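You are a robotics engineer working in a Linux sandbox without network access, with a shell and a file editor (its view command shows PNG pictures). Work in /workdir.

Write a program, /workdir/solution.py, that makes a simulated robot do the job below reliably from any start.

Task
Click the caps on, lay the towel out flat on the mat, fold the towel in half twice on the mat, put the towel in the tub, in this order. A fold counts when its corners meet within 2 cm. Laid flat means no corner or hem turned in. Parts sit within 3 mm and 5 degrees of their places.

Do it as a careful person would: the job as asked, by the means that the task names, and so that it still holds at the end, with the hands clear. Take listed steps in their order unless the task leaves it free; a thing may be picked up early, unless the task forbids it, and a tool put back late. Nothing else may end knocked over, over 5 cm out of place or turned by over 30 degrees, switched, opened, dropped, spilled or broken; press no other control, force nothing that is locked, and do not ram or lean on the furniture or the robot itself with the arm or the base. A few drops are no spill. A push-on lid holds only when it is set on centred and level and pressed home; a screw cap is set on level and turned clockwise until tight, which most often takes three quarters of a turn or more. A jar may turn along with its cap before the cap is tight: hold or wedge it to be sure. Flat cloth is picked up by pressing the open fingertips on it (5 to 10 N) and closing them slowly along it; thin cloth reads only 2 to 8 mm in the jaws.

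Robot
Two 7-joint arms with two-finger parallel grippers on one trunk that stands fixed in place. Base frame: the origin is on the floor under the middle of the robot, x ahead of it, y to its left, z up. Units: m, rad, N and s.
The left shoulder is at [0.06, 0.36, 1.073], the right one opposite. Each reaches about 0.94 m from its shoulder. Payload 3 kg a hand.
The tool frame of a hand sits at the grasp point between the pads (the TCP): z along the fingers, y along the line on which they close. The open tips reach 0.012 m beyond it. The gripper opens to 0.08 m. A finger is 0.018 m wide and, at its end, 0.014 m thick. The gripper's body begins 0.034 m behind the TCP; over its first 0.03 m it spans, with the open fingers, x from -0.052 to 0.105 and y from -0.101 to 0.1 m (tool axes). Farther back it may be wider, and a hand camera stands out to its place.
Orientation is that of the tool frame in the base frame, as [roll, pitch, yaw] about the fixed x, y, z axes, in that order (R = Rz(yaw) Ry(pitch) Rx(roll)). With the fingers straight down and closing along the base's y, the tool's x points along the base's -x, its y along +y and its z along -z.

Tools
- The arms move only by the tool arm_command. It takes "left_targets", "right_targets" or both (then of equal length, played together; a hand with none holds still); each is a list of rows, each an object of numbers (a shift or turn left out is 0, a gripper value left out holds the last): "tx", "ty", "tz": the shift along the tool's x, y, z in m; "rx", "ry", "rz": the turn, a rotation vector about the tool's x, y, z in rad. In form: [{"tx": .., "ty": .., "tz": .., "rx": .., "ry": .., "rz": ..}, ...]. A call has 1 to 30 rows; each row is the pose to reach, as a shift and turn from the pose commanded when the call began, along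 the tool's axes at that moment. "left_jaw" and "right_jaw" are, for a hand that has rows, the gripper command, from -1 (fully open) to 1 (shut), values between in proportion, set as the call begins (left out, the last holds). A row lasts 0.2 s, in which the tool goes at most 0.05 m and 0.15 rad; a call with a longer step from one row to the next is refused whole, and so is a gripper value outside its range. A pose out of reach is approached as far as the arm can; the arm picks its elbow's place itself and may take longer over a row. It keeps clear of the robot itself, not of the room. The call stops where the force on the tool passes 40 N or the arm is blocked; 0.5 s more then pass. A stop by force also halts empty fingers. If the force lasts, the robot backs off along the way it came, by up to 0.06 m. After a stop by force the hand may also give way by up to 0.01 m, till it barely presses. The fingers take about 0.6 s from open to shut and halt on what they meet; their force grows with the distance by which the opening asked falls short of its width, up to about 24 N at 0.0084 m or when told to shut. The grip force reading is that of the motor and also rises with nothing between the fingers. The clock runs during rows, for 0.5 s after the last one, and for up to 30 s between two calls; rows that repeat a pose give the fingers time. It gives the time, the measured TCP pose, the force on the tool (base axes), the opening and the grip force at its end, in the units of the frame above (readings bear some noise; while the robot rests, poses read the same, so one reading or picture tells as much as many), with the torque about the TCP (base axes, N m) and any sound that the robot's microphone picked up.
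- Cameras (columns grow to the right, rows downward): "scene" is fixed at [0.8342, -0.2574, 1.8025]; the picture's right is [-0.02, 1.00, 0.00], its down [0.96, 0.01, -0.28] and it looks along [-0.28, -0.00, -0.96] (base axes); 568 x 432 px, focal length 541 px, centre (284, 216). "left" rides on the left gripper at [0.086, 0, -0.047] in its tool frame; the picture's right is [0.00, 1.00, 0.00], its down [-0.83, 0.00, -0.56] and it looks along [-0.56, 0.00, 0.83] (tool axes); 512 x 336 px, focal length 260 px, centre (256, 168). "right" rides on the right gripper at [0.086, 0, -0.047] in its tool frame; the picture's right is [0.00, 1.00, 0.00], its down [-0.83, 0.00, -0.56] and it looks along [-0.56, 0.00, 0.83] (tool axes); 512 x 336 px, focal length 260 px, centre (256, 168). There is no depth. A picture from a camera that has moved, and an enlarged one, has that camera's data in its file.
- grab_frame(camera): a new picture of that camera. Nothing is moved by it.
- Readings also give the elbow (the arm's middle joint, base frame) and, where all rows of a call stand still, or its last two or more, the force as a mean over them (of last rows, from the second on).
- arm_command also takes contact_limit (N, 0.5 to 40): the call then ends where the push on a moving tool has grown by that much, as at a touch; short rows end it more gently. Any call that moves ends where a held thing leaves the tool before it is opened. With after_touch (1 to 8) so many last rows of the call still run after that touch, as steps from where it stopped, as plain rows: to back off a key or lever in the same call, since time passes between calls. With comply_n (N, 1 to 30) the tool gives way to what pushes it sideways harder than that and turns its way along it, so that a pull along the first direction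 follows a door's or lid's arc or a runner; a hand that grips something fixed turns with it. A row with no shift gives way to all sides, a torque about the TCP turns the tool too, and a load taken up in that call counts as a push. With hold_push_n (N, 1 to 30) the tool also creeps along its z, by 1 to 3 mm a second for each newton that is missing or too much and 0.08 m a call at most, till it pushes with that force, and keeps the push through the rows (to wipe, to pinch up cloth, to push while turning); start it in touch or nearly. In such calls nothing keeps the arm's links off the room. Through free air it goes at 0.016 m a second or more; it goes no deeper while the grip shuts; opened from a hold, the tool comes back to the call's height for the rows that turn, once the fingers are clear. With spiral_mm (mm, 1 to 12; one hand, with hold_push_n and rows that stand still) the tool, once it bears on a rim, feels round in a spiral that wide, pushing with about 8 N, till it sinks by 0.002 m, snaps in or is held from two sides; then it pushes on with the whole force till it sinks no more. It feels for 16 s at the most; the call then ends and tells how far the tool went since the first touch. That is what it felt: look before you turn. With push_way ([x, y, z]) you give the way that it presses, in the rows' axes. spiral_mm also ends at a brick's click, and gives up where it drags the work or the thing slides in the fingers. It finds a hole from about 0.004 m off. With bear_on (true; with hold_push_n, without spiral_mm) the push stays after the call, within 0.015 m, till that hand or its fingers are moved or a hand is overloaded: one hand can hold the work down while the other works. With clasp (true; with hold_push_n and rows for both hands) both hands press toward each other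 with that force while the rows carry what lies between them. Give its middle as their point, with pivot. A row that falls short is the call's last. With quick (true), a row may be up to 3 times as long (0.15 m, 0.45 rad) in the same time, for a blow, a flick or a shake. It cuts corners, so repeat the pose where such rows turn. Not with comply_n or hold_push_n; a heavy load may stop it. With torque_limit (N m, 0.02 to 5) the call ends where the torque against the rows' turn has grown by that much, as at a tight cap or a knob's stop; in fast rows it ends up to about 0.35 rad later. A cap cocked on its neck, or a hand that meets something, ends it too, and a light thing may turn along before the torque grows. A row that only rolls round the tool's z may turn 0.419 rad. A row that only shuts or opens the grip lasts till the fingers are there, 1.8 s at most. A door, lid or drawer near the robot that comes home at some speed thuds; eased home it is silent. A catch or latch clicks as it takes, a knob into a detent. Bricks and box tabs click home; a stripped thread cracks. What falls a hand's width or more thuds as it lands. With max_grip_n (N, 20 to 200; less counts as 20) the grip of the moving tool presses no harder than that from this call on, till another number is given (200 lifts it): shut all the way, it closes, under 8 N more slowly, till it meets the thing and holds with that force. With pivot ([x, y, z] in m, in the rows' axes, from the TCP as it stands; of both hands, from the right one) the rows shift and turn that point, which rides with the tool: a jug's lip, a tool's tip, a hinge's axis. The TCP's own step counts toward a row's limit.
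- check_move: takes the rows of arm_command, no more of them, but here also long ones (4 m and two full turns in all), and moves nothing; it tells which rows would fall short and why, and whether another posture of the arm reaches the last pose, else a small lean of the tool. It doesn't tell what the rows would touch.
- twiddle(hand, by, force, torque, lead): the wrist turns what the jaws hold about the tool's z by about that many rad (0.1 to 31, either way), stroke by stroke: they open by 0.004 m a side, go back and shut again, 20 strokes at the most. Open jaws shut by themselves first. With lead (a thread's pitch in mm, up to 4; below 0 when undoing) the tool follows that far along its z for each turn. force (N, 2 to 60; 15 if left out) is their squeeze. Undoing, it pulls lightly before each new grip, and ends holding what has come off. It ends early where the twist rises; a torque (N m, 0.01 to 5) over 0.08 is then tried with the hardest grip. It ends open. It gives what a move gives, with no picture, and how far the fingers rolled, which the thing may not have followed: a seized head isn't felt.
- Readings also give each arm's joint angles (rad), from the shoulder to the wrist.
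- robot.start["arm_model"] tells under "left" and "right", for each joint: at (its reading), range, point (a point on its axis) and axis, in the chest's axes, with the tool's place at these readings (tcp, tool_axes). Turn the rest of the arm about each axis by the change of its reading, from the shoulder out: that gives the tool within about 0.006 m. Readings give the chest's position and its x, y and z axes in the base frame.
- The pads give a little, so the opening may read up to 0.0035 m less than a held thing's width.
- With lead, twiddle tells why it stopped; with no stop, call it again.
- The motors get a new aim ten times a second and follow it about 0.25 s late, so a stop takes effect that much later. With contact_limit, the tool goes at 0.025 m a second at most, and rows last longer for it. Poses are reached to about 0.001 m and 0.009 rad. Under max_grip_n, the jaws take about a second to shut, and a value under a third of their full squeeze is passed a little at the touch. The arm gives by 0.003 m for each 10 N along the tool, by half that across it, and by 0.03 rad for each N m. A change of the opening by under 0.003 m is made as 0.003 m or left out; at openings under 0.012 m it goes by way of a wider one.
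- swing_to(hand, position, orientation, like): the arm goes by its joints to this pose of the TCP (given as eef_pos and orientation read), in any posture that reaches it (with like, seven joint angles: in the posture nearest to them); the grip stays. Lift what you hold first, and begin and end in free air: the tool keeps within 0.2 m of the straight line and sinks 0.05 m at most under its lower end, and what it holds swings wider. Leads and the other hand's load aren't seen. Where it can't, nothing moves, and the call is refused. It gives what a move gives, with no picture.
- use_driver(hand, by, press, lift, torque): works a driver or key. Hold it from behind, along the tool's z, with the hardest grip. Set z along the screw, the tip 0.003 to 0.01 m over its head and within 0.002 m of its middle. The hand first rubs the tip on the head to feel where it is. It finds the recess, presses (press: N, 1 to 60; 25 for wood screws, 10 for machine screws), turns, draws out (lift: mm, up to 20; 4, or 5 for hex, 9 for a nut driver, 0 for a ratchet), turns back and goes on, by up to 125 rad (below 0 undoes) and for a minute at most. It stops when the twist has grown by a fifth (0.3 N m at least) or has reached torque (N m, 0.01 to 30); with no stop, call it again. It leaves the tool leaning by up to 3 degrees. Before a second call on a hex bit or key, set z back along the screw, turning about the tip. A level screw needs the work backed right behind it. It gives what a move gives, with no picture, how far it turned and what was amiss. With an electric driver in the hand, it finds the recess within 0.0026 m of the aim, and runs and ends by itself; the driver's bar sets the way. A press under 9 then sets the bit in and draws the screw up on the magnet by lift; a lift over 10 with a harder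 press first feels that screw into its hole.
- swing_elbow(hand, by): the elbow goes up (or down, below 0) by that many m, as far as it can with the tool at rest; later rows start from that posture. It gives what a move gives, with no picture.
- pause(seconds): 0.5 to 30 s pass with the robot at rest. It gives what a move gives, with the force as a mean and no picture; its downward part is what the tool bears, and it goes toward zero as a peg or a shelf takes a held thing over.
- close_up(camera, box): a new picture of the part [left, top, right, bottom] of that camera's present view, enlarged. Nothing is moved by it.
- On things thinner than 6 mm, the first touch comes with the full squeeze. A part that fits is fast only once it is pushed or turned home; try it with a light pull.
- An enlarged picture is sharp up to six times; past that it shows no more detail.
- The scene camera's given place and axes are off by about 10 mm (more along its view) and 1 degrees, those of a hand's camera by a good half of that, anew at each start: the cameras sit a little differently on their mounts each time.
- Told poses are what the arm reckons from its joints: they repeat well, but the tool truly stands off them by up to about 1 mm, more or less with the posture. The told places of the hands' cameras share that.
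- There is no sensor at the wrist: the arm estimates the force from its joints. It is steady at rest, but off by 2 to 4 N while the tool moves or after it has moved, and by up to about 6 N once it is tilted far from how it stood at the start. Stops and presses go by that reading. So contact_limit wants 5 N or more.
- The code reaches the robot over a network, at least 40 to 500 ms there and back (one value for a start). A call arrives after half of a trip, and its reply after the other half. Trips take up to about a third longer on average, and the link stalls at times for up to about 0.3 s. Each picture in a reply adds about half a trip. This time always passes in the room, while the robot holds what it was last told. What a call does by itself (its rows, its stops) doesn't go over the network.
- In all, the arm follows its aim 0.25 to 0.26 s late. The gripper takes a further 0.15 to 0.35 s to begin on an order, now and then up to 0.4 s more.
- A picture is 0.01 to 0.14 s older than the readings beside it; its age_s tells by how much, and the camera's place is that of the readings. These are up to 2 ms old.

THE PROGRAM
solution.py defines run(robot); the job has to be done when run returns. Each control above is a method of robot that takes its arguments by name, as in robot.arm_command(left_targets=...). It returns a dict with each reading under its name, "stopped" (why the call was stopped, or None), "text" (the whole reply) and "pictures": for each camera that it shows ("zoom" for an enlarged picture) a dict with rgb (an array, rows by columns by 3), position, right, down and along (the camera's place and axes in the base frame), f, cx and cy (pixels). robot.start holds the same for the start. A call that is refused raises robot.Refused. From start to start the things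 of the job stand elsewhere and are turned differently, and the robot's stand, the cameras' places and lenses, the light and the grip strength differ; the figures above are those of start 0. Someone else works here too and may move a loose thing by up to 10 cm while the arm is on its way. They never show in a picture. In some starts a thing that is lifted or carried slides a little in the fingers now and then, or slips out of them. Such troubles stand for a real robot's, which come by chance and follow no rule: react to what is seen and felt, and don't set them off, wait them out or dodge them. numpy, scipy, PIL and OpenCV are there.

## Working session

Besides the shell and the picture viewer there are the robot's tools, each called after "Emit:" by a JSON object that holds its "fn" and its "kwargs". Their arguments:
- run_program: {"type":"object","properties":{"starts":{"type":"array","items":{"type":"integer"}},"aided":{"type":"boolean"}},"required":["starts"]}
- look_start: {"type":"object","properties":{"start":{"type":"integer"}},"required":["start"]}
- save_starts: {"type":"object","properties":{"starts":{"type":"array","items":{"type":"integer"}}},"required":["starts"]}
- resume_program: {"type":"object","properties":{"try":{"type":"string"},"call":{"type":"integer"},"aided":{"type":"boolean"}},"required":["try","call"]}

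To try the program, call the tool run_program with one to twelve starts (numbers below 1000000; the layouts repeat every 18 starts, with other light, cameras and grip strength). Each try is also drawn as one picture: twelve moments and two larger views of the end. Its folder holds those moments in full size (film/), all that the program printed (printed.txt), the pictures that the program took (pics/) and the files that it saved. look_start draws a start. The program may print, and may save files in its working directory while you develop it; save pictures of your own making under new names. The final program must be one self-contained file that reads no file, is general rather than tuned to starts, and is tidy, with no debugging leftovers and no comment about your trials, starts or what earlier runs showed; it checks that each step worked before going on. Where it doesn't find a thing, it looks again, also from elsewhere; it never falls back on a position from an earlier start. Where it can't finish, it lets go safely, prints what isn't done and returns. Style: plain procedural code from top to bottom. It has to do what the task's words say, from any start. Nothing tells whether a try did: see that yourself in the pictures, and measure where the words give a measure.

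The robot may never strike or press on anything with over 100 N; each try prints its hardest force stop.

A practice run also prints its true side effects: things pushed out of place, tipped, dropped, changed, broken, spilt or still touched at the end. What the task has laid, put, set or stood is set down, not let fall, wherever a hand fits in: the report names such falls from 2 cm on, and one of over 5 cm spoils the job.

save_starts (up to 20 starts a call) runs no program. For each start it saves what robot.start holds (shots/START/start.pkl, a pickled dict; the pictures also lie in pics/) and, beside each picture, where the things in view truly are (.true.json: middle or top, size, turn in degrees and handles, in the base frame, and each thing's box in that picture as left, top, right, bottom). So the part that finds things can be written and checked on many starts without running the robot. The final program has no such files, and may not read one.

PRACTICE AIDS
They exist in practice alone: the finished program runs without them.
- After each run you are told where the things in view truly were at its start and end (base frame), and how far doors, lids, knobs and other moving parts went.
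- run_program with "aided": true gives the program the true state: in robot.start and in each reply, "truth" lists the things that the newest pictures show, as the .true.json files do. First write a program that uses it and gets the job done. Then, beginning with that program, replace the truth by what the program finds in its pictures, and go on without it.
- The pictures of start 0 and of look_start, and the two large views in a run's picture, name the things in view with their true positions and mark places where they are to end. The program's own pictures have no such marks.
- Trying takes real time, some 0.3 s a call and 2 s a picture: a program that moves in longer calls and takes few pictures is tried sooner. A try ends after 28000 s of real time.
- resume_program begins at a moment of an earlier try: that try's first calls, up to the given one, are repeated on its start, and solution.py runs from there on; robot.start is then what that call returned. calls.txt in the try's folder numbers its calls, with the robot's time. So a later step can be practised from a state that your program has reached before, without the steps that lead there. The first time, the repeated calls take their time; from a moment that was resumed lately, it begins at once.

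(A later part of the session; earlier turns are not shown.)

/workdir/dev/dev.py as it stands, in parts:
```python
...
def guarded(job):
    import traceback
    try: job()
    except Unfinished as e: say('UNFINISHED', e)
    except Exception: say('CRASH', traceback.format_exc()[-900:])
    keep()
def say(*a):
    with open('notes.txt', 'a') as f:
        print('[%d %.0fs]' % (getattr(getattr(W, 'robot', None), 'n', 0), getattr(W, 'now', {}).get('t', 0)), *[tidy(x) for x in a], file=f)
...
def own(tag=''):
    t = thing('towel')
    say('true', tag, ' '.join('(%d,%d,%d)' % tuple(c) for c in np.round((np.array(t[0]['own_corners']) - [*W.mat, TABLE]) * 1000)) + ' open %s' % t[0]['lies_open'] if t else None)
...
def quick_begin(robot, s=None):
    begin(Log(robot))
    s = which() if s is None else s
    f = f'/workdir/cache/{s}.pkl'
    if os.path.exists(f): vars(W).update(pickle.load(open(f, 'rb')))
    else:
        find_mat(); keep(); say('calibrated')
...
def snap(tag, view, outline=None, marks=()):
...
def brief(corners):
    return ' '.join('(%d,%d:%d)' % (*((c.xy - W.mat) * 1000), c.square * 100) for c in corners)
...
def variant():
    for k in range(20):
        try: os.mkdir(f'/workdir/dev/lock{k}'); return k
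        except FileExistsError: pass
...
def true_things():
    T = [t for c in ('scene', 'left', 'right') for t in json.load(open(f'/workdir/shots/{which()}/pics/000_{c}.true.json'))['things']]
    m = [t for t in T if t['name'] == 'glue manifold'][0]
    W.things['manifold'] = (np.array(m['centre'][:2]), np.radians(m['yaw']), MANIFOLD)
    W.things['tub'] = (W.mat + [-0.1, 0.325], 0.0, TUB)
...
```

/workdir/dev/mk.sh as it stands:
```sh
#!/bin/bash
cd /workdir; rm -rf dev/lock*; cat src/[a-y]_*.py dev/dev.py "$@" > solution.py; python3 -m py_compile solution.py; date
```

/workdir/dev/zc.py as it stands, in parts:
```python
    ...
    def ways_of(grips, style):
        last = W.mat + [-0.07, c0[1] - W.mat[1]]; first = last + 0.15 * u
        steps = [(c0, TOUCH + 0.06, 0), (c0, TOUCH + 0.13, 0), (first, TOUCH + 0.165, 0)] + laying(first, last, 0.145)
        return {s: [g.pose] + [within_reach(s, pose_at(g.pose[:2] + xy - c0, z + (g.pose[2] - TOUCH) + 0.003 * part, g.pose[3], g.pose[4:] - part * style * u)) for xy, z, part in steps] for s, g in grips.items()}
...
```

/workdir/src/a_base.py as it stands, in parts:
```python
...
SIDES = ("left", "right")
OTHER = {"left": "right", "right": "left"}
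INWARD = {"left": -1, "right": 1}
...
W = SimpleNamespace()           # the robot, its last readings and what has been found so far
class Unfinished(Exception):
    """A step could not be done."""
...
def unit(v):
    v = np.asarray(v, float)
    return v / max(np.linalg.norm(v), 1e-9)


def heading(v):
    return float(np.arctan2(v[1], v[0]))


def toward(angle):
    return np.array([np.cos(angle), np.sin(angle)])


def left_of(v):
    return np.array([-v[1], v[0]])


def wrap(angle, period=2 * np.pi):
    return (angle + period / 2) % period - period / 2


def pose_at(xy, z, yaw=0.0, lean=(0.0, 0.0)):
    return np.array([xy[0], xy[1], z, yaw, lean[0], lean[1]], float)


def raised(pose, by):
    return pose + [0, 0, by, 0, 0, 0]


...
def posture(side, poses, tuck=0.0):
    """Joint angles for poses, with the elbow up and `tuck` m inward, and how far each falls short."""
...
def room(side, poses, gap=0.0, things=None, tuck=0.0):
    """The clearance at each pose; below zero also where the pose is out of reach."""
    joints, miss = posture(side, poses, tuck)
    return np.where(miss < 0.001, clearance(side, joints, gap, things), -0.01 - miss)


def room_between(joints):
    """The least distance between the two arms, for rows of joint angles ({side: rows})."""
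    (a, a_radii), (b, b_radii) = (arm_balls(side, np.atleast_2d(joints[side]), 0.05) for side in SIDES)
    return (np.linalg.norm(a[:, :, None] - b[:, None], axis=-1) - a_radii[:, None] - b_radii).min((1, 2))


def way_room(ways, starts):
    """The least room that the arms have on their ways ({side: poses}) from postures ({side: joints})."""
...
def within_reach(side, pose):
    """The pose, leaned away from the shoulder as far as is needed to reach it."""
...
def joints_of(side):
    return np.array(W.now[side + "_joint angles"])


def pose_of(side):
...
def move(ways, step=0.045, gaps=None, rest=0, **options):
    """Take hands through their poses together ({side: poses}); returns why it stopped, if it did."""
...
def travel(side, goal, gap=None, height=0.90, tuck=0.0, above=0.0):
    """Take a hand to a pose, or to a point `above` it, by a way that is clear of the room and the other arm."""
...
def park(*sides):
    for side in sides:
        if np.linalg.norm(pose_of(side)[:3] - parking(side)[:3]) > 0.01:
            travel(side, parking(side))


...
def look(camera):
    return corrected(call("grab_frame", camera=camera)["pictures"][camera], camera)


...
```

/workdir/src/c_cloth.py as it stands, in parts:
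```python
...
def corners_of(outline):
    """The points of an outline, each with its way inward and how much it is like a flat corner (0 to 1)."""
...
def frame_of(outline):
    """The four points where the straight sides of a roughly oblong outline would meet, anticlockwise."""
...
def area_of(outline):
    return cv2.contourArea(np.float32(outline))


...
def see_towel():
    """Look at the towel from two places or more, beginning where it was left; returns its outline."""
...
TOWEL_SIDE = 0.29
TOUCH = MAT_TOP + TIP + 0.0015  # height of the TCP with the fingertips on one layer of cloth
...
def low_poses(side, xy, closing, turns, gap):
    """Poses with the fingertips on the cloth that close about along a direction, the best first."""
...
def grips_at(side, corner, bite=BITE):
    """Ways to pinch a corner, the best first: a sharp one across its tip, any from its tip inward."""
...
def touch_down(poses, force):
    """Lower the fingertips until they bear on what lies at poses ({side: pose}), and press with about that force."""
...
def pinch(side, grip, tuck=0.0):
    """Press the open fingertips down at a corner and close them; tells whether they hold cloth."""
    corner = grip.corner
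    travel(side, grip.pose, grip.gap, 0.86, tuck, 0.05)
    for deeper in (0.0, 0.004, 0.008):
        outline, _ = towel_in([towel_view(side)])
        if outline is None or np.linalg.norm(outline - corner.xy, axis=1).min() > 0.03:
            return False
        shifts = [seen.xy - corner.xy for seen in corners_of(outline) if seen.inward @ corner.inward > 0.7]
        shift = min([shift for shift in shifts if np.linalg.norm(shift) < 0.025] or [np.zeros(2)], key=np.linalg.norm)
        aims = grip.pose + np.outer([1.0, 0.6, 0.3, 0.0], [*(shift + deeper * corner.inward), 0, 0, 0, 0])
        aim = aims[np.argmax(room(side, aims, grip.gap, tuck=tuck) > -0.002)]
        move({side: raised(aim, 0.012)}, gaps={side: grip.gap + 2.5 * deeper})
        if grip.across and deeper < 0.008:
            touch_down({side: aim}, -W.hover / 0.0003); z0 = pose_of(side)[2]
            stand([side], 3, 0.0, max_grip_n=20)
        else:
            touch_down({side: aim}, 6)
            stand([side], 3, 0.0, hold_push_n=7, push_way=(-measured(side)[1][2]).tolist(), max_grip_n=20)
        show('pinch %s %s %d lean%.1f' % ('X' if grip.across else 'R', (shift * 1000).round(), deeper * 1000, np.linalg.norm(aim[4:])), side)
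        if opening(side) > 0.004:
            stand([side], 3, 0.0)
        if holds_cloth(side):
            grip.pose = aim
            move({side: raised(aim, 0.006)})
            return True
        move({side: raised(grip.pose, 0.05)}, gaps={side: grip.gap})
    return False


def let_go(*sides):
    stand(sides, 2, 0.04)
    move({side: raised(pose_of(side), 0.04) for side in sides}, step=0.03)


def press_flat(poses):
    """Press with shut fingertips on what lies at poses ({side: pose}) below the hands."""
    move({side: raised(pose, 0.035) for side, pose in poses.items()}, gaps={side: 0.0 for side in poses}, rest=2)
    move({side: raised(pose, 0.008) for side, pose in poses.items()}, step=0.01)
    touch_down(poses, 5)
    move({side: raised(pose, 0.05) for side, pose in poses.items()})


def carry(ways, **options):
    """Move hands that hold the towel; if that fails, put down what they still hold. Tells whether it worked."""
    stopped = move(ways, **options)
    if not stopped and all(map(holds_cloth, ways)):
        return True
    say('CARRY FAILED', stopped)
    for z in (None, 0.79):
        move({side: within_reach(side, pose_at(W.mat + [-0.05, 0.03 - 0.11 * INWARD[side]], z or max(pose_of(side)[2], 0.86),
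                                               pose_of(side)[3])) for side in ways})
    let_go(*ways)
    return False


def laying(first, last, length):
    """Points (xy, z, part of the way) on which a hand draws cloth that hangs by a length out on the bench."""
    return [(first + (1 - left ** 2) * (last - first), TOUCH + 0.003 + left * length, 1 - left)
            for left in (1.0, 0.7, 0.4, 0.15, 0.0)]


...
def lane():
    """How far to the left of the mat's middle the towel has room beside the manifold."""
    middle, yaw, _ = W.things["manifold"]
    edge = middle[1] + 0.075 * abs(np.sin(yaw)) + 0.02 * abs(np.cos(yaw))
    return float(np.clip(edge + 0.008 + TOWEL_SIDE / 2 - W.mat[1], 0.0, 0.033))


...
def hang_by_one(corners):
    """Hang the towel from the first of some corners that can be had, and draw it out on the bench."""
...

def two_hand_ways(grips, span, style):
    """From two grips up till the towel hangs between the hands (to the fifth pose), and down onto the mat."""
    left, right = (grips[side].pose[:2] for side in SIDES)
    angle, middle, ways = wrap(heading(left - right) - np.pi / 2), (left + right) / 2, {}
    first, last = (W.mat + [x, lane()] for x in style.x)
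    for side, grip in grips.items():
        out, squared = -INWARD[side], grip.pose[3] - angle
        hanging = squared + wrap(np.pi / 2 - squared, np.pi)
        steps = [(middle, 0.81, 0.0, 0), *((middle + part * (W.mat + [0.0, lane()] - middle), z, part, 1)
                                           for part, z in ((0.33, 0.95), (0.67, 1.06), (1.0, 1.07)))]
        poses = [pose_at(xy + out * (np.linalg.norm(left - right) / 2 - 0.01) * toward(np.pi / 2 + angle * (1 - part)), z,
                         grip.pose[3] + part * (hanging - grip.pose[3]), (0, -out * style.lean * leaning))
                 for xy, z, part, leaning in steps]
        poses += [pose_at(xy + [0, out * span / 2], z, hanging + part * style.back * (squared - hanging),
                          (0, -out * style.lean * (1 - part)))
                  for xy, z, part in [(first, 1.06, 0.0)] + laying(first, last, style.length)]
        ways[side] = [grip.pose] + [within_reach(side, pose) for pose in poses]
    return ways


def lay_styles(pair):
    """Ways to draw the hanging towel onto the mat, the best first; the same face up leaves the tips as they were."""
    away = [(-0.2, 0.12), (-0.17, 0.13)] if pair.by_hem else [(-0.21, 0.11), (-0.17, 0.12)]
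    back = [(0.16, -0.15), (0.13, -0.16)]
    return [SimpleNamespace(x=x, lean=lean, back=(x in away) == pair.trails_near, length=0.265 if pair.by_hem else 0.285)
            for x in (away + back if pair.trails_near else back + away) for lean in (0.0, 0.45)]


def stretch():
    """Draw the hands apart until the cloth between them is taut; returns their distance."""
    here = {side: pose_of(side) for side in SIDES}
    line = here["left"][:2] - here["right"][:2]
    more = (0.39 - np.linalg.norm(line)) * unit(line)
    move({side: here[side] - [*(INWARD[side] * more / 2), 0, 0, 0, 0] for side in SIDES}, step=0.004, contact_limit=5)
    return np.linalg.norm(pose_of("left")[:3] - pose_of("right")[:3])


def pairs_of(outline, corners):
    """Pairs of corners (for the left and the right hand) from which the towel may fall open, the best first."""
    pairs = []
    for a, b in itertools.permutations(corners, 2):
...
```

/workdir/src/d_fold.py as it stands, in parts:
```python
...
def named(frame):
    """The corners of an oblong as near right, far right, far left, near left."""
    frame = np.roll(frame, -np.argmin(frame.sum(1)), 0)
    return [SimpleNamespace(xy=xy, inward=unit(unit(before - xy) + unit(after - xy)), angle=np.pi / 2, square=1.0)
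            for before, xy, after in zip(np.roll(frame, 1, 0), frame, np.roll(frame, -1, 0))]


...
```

View /workdir/pics/m.png

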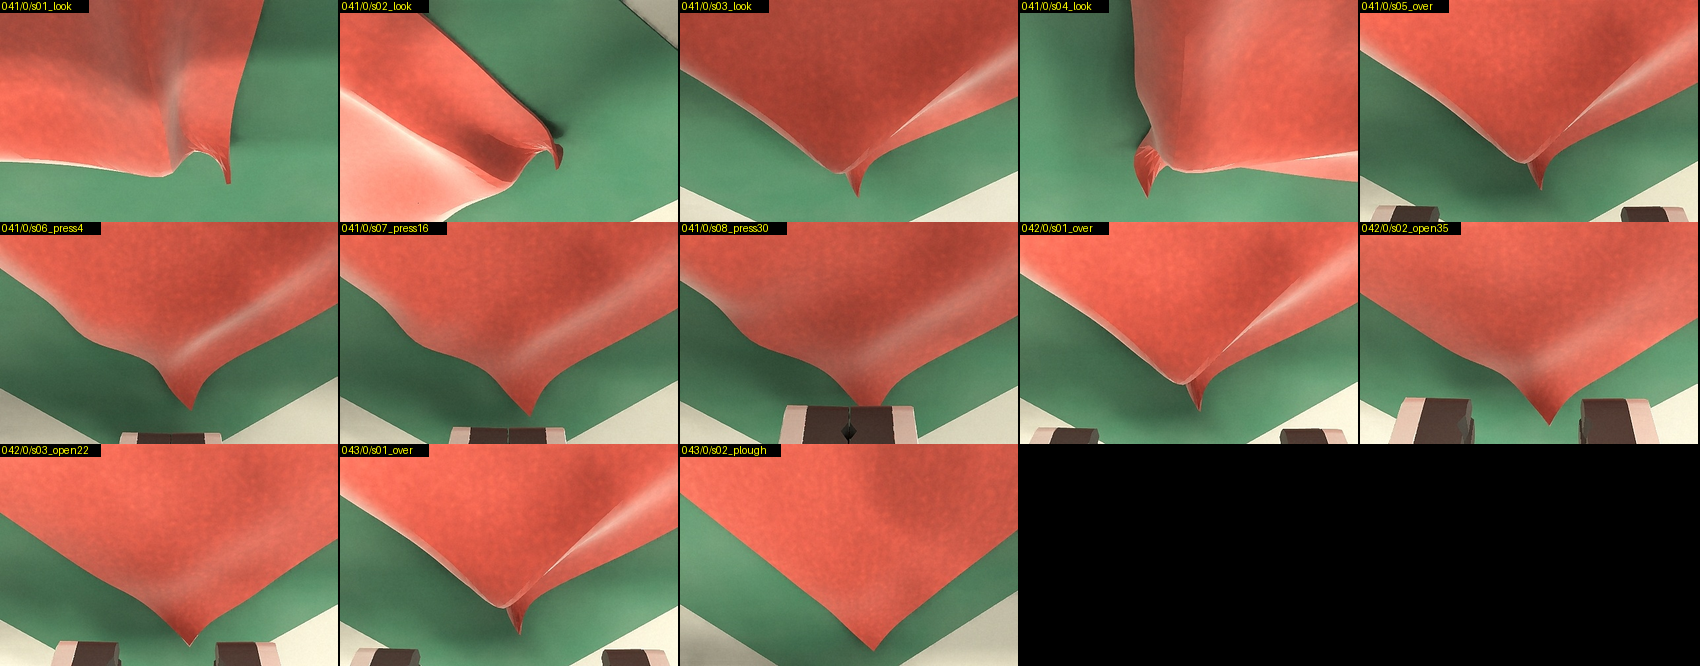

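```bash
cd /workdir; cp src/c_cloth.py dev/c_cloth_v2.py; python3 - <<'E'
s = open('src/c_cloth.py').read()
a = s.index('def press_flat(poses):'); b = s.index('def carry(')
s = s[:a] + '''def smooth(xy, inward, layers=1, reach=0.05):
    """Stroke over the cloth toward a corner with shut fingertips that barely touch it."""
    first, last = xy + reach * inward, xy - 0.012 * inward
    ways = []
    for side in SIDES:
        for pose in low_poses(side, last, left_of(inward), (0.0, 0.4, -0.4, 0.8, -0.8, 1.57), 0.0)[:3]:
            way = raised(pose, 0.001 * layers) + np.outer([1, 0], [*(first - last), 0, 0, 0, 0])
            if room(side, way).min() > 0.001:
                ways.append((np.linalg.norm(pose[4:]) + 0.1 * (side == "left"), side, way))
    if ways:
        _, side, way = min(ways, key=lambda option: option[0])
        park(OTHER[side])
        travel(side, way[0], 0.0, 0.84, above=0.06)
        move({side: raised(way[0], 0.008)}, step=0.02, rest=1)
        move({side: way}, step=0.008)
        move({side: raised(way[1], 0.05)}, gaps={side: 0.02})
    else: say('no smoothing way')


''' + s[b:]
a = s.index('def two_hand_ways(')
s = s[:a] + '''def two_hand_ways(grips, span, style):
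    """From two grips up till the towel hangs between the hands (to the fifth pose), and down onto the mat."""
    left, right = (grips[side].pose[:2] for side in SIDES)
    angle, middle, ways = wrap(heading(left - right) - np.pi / 2), (left + right) / 2, {}
    first, last = (W.mat + [x, style.y] for x in style.x)
    top = TOUCH + style.length + 0.04
    for side, grip in grips.items():
        out, squared = -INWARD[side], grip.pose[3] - angle
        hanging = squared + wrap(np.pi / 2 - squared, np.pi)
        steps = [(middle, 0.81, 0.0, 0), *((middle + part * (W.mat + [0.0, style.y] - middle), z, part, 1)
                                           for part, z in ((0.33, 0.95), (0.67, top), (1.0, top + 0.01)))]
        poses = [pose_at(xy + out * (np.linalg.norm(left - right) / 2 - style.slack) * toward(np.pi / 2 + angle * (1 - part)), z,
                         grip.pose[3] + part * (hanging - grip.pose[3]), (0, -out * style.lean * leaning))
                 for xy, z, part, leaning in steps]
        poses += [pose_at(xy + [0, out * span / 2], z, hanging + part * style.back * (squared - hanging),
                          (0, -out * style.lean * (1 - part)))
                  for xy, z, part in [(first, top, 0.0)] + laying(first, last, style.length)]
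        ways[side] = [grip.pose] + [within_reach(side, pose) for pose in poses]
    return ways


def lay_styles(pair):
    """Ways to draw the hanging towel onto the mat, the best first; the same face up leaves the tips as they were."""
    if pair.span > 0.34:
        return [SimpleNamespace(x=x, y=y, lean=lean, back=False, length=0.2, slack=W.slack)
                for x, y in (((-0.1, 0.14), 0.08), ((-0.12, 0.11), 0.06)) for lean in (0.0, 0.45)]
    away, back = [(-0.2, 0.12), (-0.17, 0.13)], [(0.18, -0.13), (0.14, -0.14)]
    return [SimpleNamespace(x=x, y=lane(), lean=lean, back=(x in away) == pair.trails_near, length=0.265, slack=0.01)
            for x in (away + back if pair.trails_near or W.away else back + away) for lean in (0.0, 0.45)]


def stretch():
    """Draw the hands apart until the cloth between them is taut; returns their distance."""
    here = {side: pose_of(side) for side in SIDES}
    line = here["left"][:2] - here["right"][:2]
    more = (0.33 - np.linalg.norm(line)) * unit(line)
    move({side: here[side] - [*(INWARD[side] * more / 2), 0, 0, 0, 0] for side in SIDES}, step=0.004, contact_limit=5)
    return np.linalg.norm(pose_of("left")[:3] - pose_of("right")[:3])


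def pairs_of(outline, corners, by_hem):
    """Pairs of corners (for the left and the right hand) at the ends of a hem or of a diagonal, the best first."""
    pairs = []
    for a, b in itertools.permutations(corners, 2):
        span, angle = np.linalg.norm(a.xy - b.xy), abs(wrap(heading(a.xy - b.xy) - np.pi / 2))
        off = (outline - b.xy) @ left_of(unit(a.xy - b.xy))
        bulge, blunt = min(off.max(), -off.min()), max(a.angle, 1.7) + max(b.angle, 1.7) - 3.4
        if by_hem:
            fits = 0.22 < span < 0.315 and bulge < 0.03
            merit = a.square + b.square - 12 * abs(span - 0.28) - 30 * bulge - 0.2 * angle - blunt
        else:
            fits, merit = span > 0.35, span
        if fits and angle < 2.0:
            pairs.append(SimpleNamespace(corners={"left": a, "right": b}, span=span, merit=merit, trails_near=off.mean() > 0))
    return sorted(pairs, key=lambda pair: -pair.merit)


def plan_two_hands(options, styles, ways_of):
    """One of each hand's grips, the right elbow's tuck and the first style for which the arms have room, or None."""
    choices = []
    for choice, tuck in itertools.product(sorted(itertools.product(*(range(len(options[side])) for side in SIDES)), key=sum),
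                                          (0.0, 0.12)):
        grips = {side: options[side][i] for side, i in zip(SIDES, choice)}
        starts = {side: posture(side, grips[side].pose, tuck * (side == "right"))[0][0] for side in SIDES}
        if room_between(starts)[0] > 0.015:
            choices.append((grips, tuck, starts))
        if len(choices) == 6:
            break
    for style, (grips, tuck, starts) in itertools.product(styles, choices):
        if way_room(ways_of(grips, style), starts) > 0.001:
            return grips, tuck, style
    return None


def take_both(grips, tuck):
    park("right")
    if pinch("left", grips["left"]) and pinch("right", grips["right"], tuck):
        return True
    let_go(*SIDES)
    return False


def hang_by_two(pair):
    """Hang the towel from two corners and draw it down onto the mat; tells whether the hands could try."""
    plan = plan_two_hands({side: grips_at(side, pair.corners[side]) for side in SIDES}, lay_styles(pair),
                          lambda grips, style: two_hand_ways(grips, pair.span - 0.025, style))
    say('pair %.3f %.3f' % (pair.merit, pair.span), plan and plan[1:])
    if plan is None:
        return False
    snap('two', W.view, None, [c.xy for c in pair.corners.values()])
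    grips, tuck, style = plan
    if not take_both(grips, tuck):
        return True
    W.towel = W.mat + [0.0, style.y]
    if not carry({side: way[1:5] for side, way in two_hand_ways(grips, pair.span, style).items()}):
        return True
    span = np.linalg.norm(pose_of("left")[:3] - pose_of("right")[:3]) if pair.span > 0.34 else stretch() - 0.006
    look('scene'); own('hang %.3f' % span)
    starts, options = {side: joints_of(side) for side in SIDES}, []
    for style in [style] + lay_styles(pair):
        ways = {side: [pose_of(side)] + way[5:] for side, way in two_hand_ways(grips, span, style).items()}
        options.append((min(way_room(ways, starts), 0.001), ways))
        if options[-1][0] == 0.001:
            break
    space, ways = max(options, key=lambda option: option[0])
    say('lay', space, style)
    if carry({side: way[1] for side, way in ways.items()}, rest=3) and carry({side: way[2:] for side, way in ways.items()}, step=0.03):
        let_go(*SIDES)
    return True


def spread_towel():
    """Lay the towel out flat on the mat; returns its corners."""
    last = None
    for _ in range(W.rounds):
        outline = see_towel()
        corners, frame, cover = corners_of(outline), frame_of(outline), area_of(outline) / TOWEL_SIDE ** 2
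        sides = np.linalg.norm(frame - np.roll(frame, 1, 0), axis=1)
        lacking = np.linalg.norm(outline - frame[:, None], axis=-1).min(1)
        say('SEEN %.3f' % cover, sides.round(3), lacking.round(3), brief(corners)); own()
        if cover > 0.9 and abs(sides - TOWEL_SIDE).max() < 0.025 and lacking.max() < 0.04:
            snap('flat', W.view, outline, frame)
            if last == "smooth":
                return frame
            for corner in named(frame):
                smooth(corner.xy, corner.inward)
            last = "smooth"
            continue
        hems = pairs_of(outline, corners, True)[:3] if last == "diagonal" or cover > 0.6 else []
        if any(map(hang_by_two, hems)):
            last = "hem"
        elif last != "diagonal" and any(map(hang_by_two, pairs_of(outline, corners, False)[:2])):
            last = "diagonal"
        else:
            hang_by_one(sorted(corners, key=lambda corner: -corner.square - 3 * np.linalg.norm(corner.xy - W.towel)))
            last = "one"
    outline = see_towel(); snap('last', W.view, outline); own('last')
    raise Unfinished("the towel does not lie flat")
'''
s = s.replace("touch_down({side: aim}, -W.hover / 0.0003); z0 = pose_of(side)[2]", "touch_down({side: aim}, 0)")
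open('src/c_cloth.py', 'w').write(s)
E
cat > dev/w2.py <<'E'
def run(robot):
    v = variant()
    quick_begin(robot); true_things()
    W.towel = W.mat + [0.12, 0.33]; W.rounds = 5; W.slack = (0.0, 0.01, 0.02)[v % 3]; W.away = v % 2
    say('slack', W.slack, 'away', W.away)
    guarded(spread_towel)
E
dev/mk.sh dev/w2.py
```

```text
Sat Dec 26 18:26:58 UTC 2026
```

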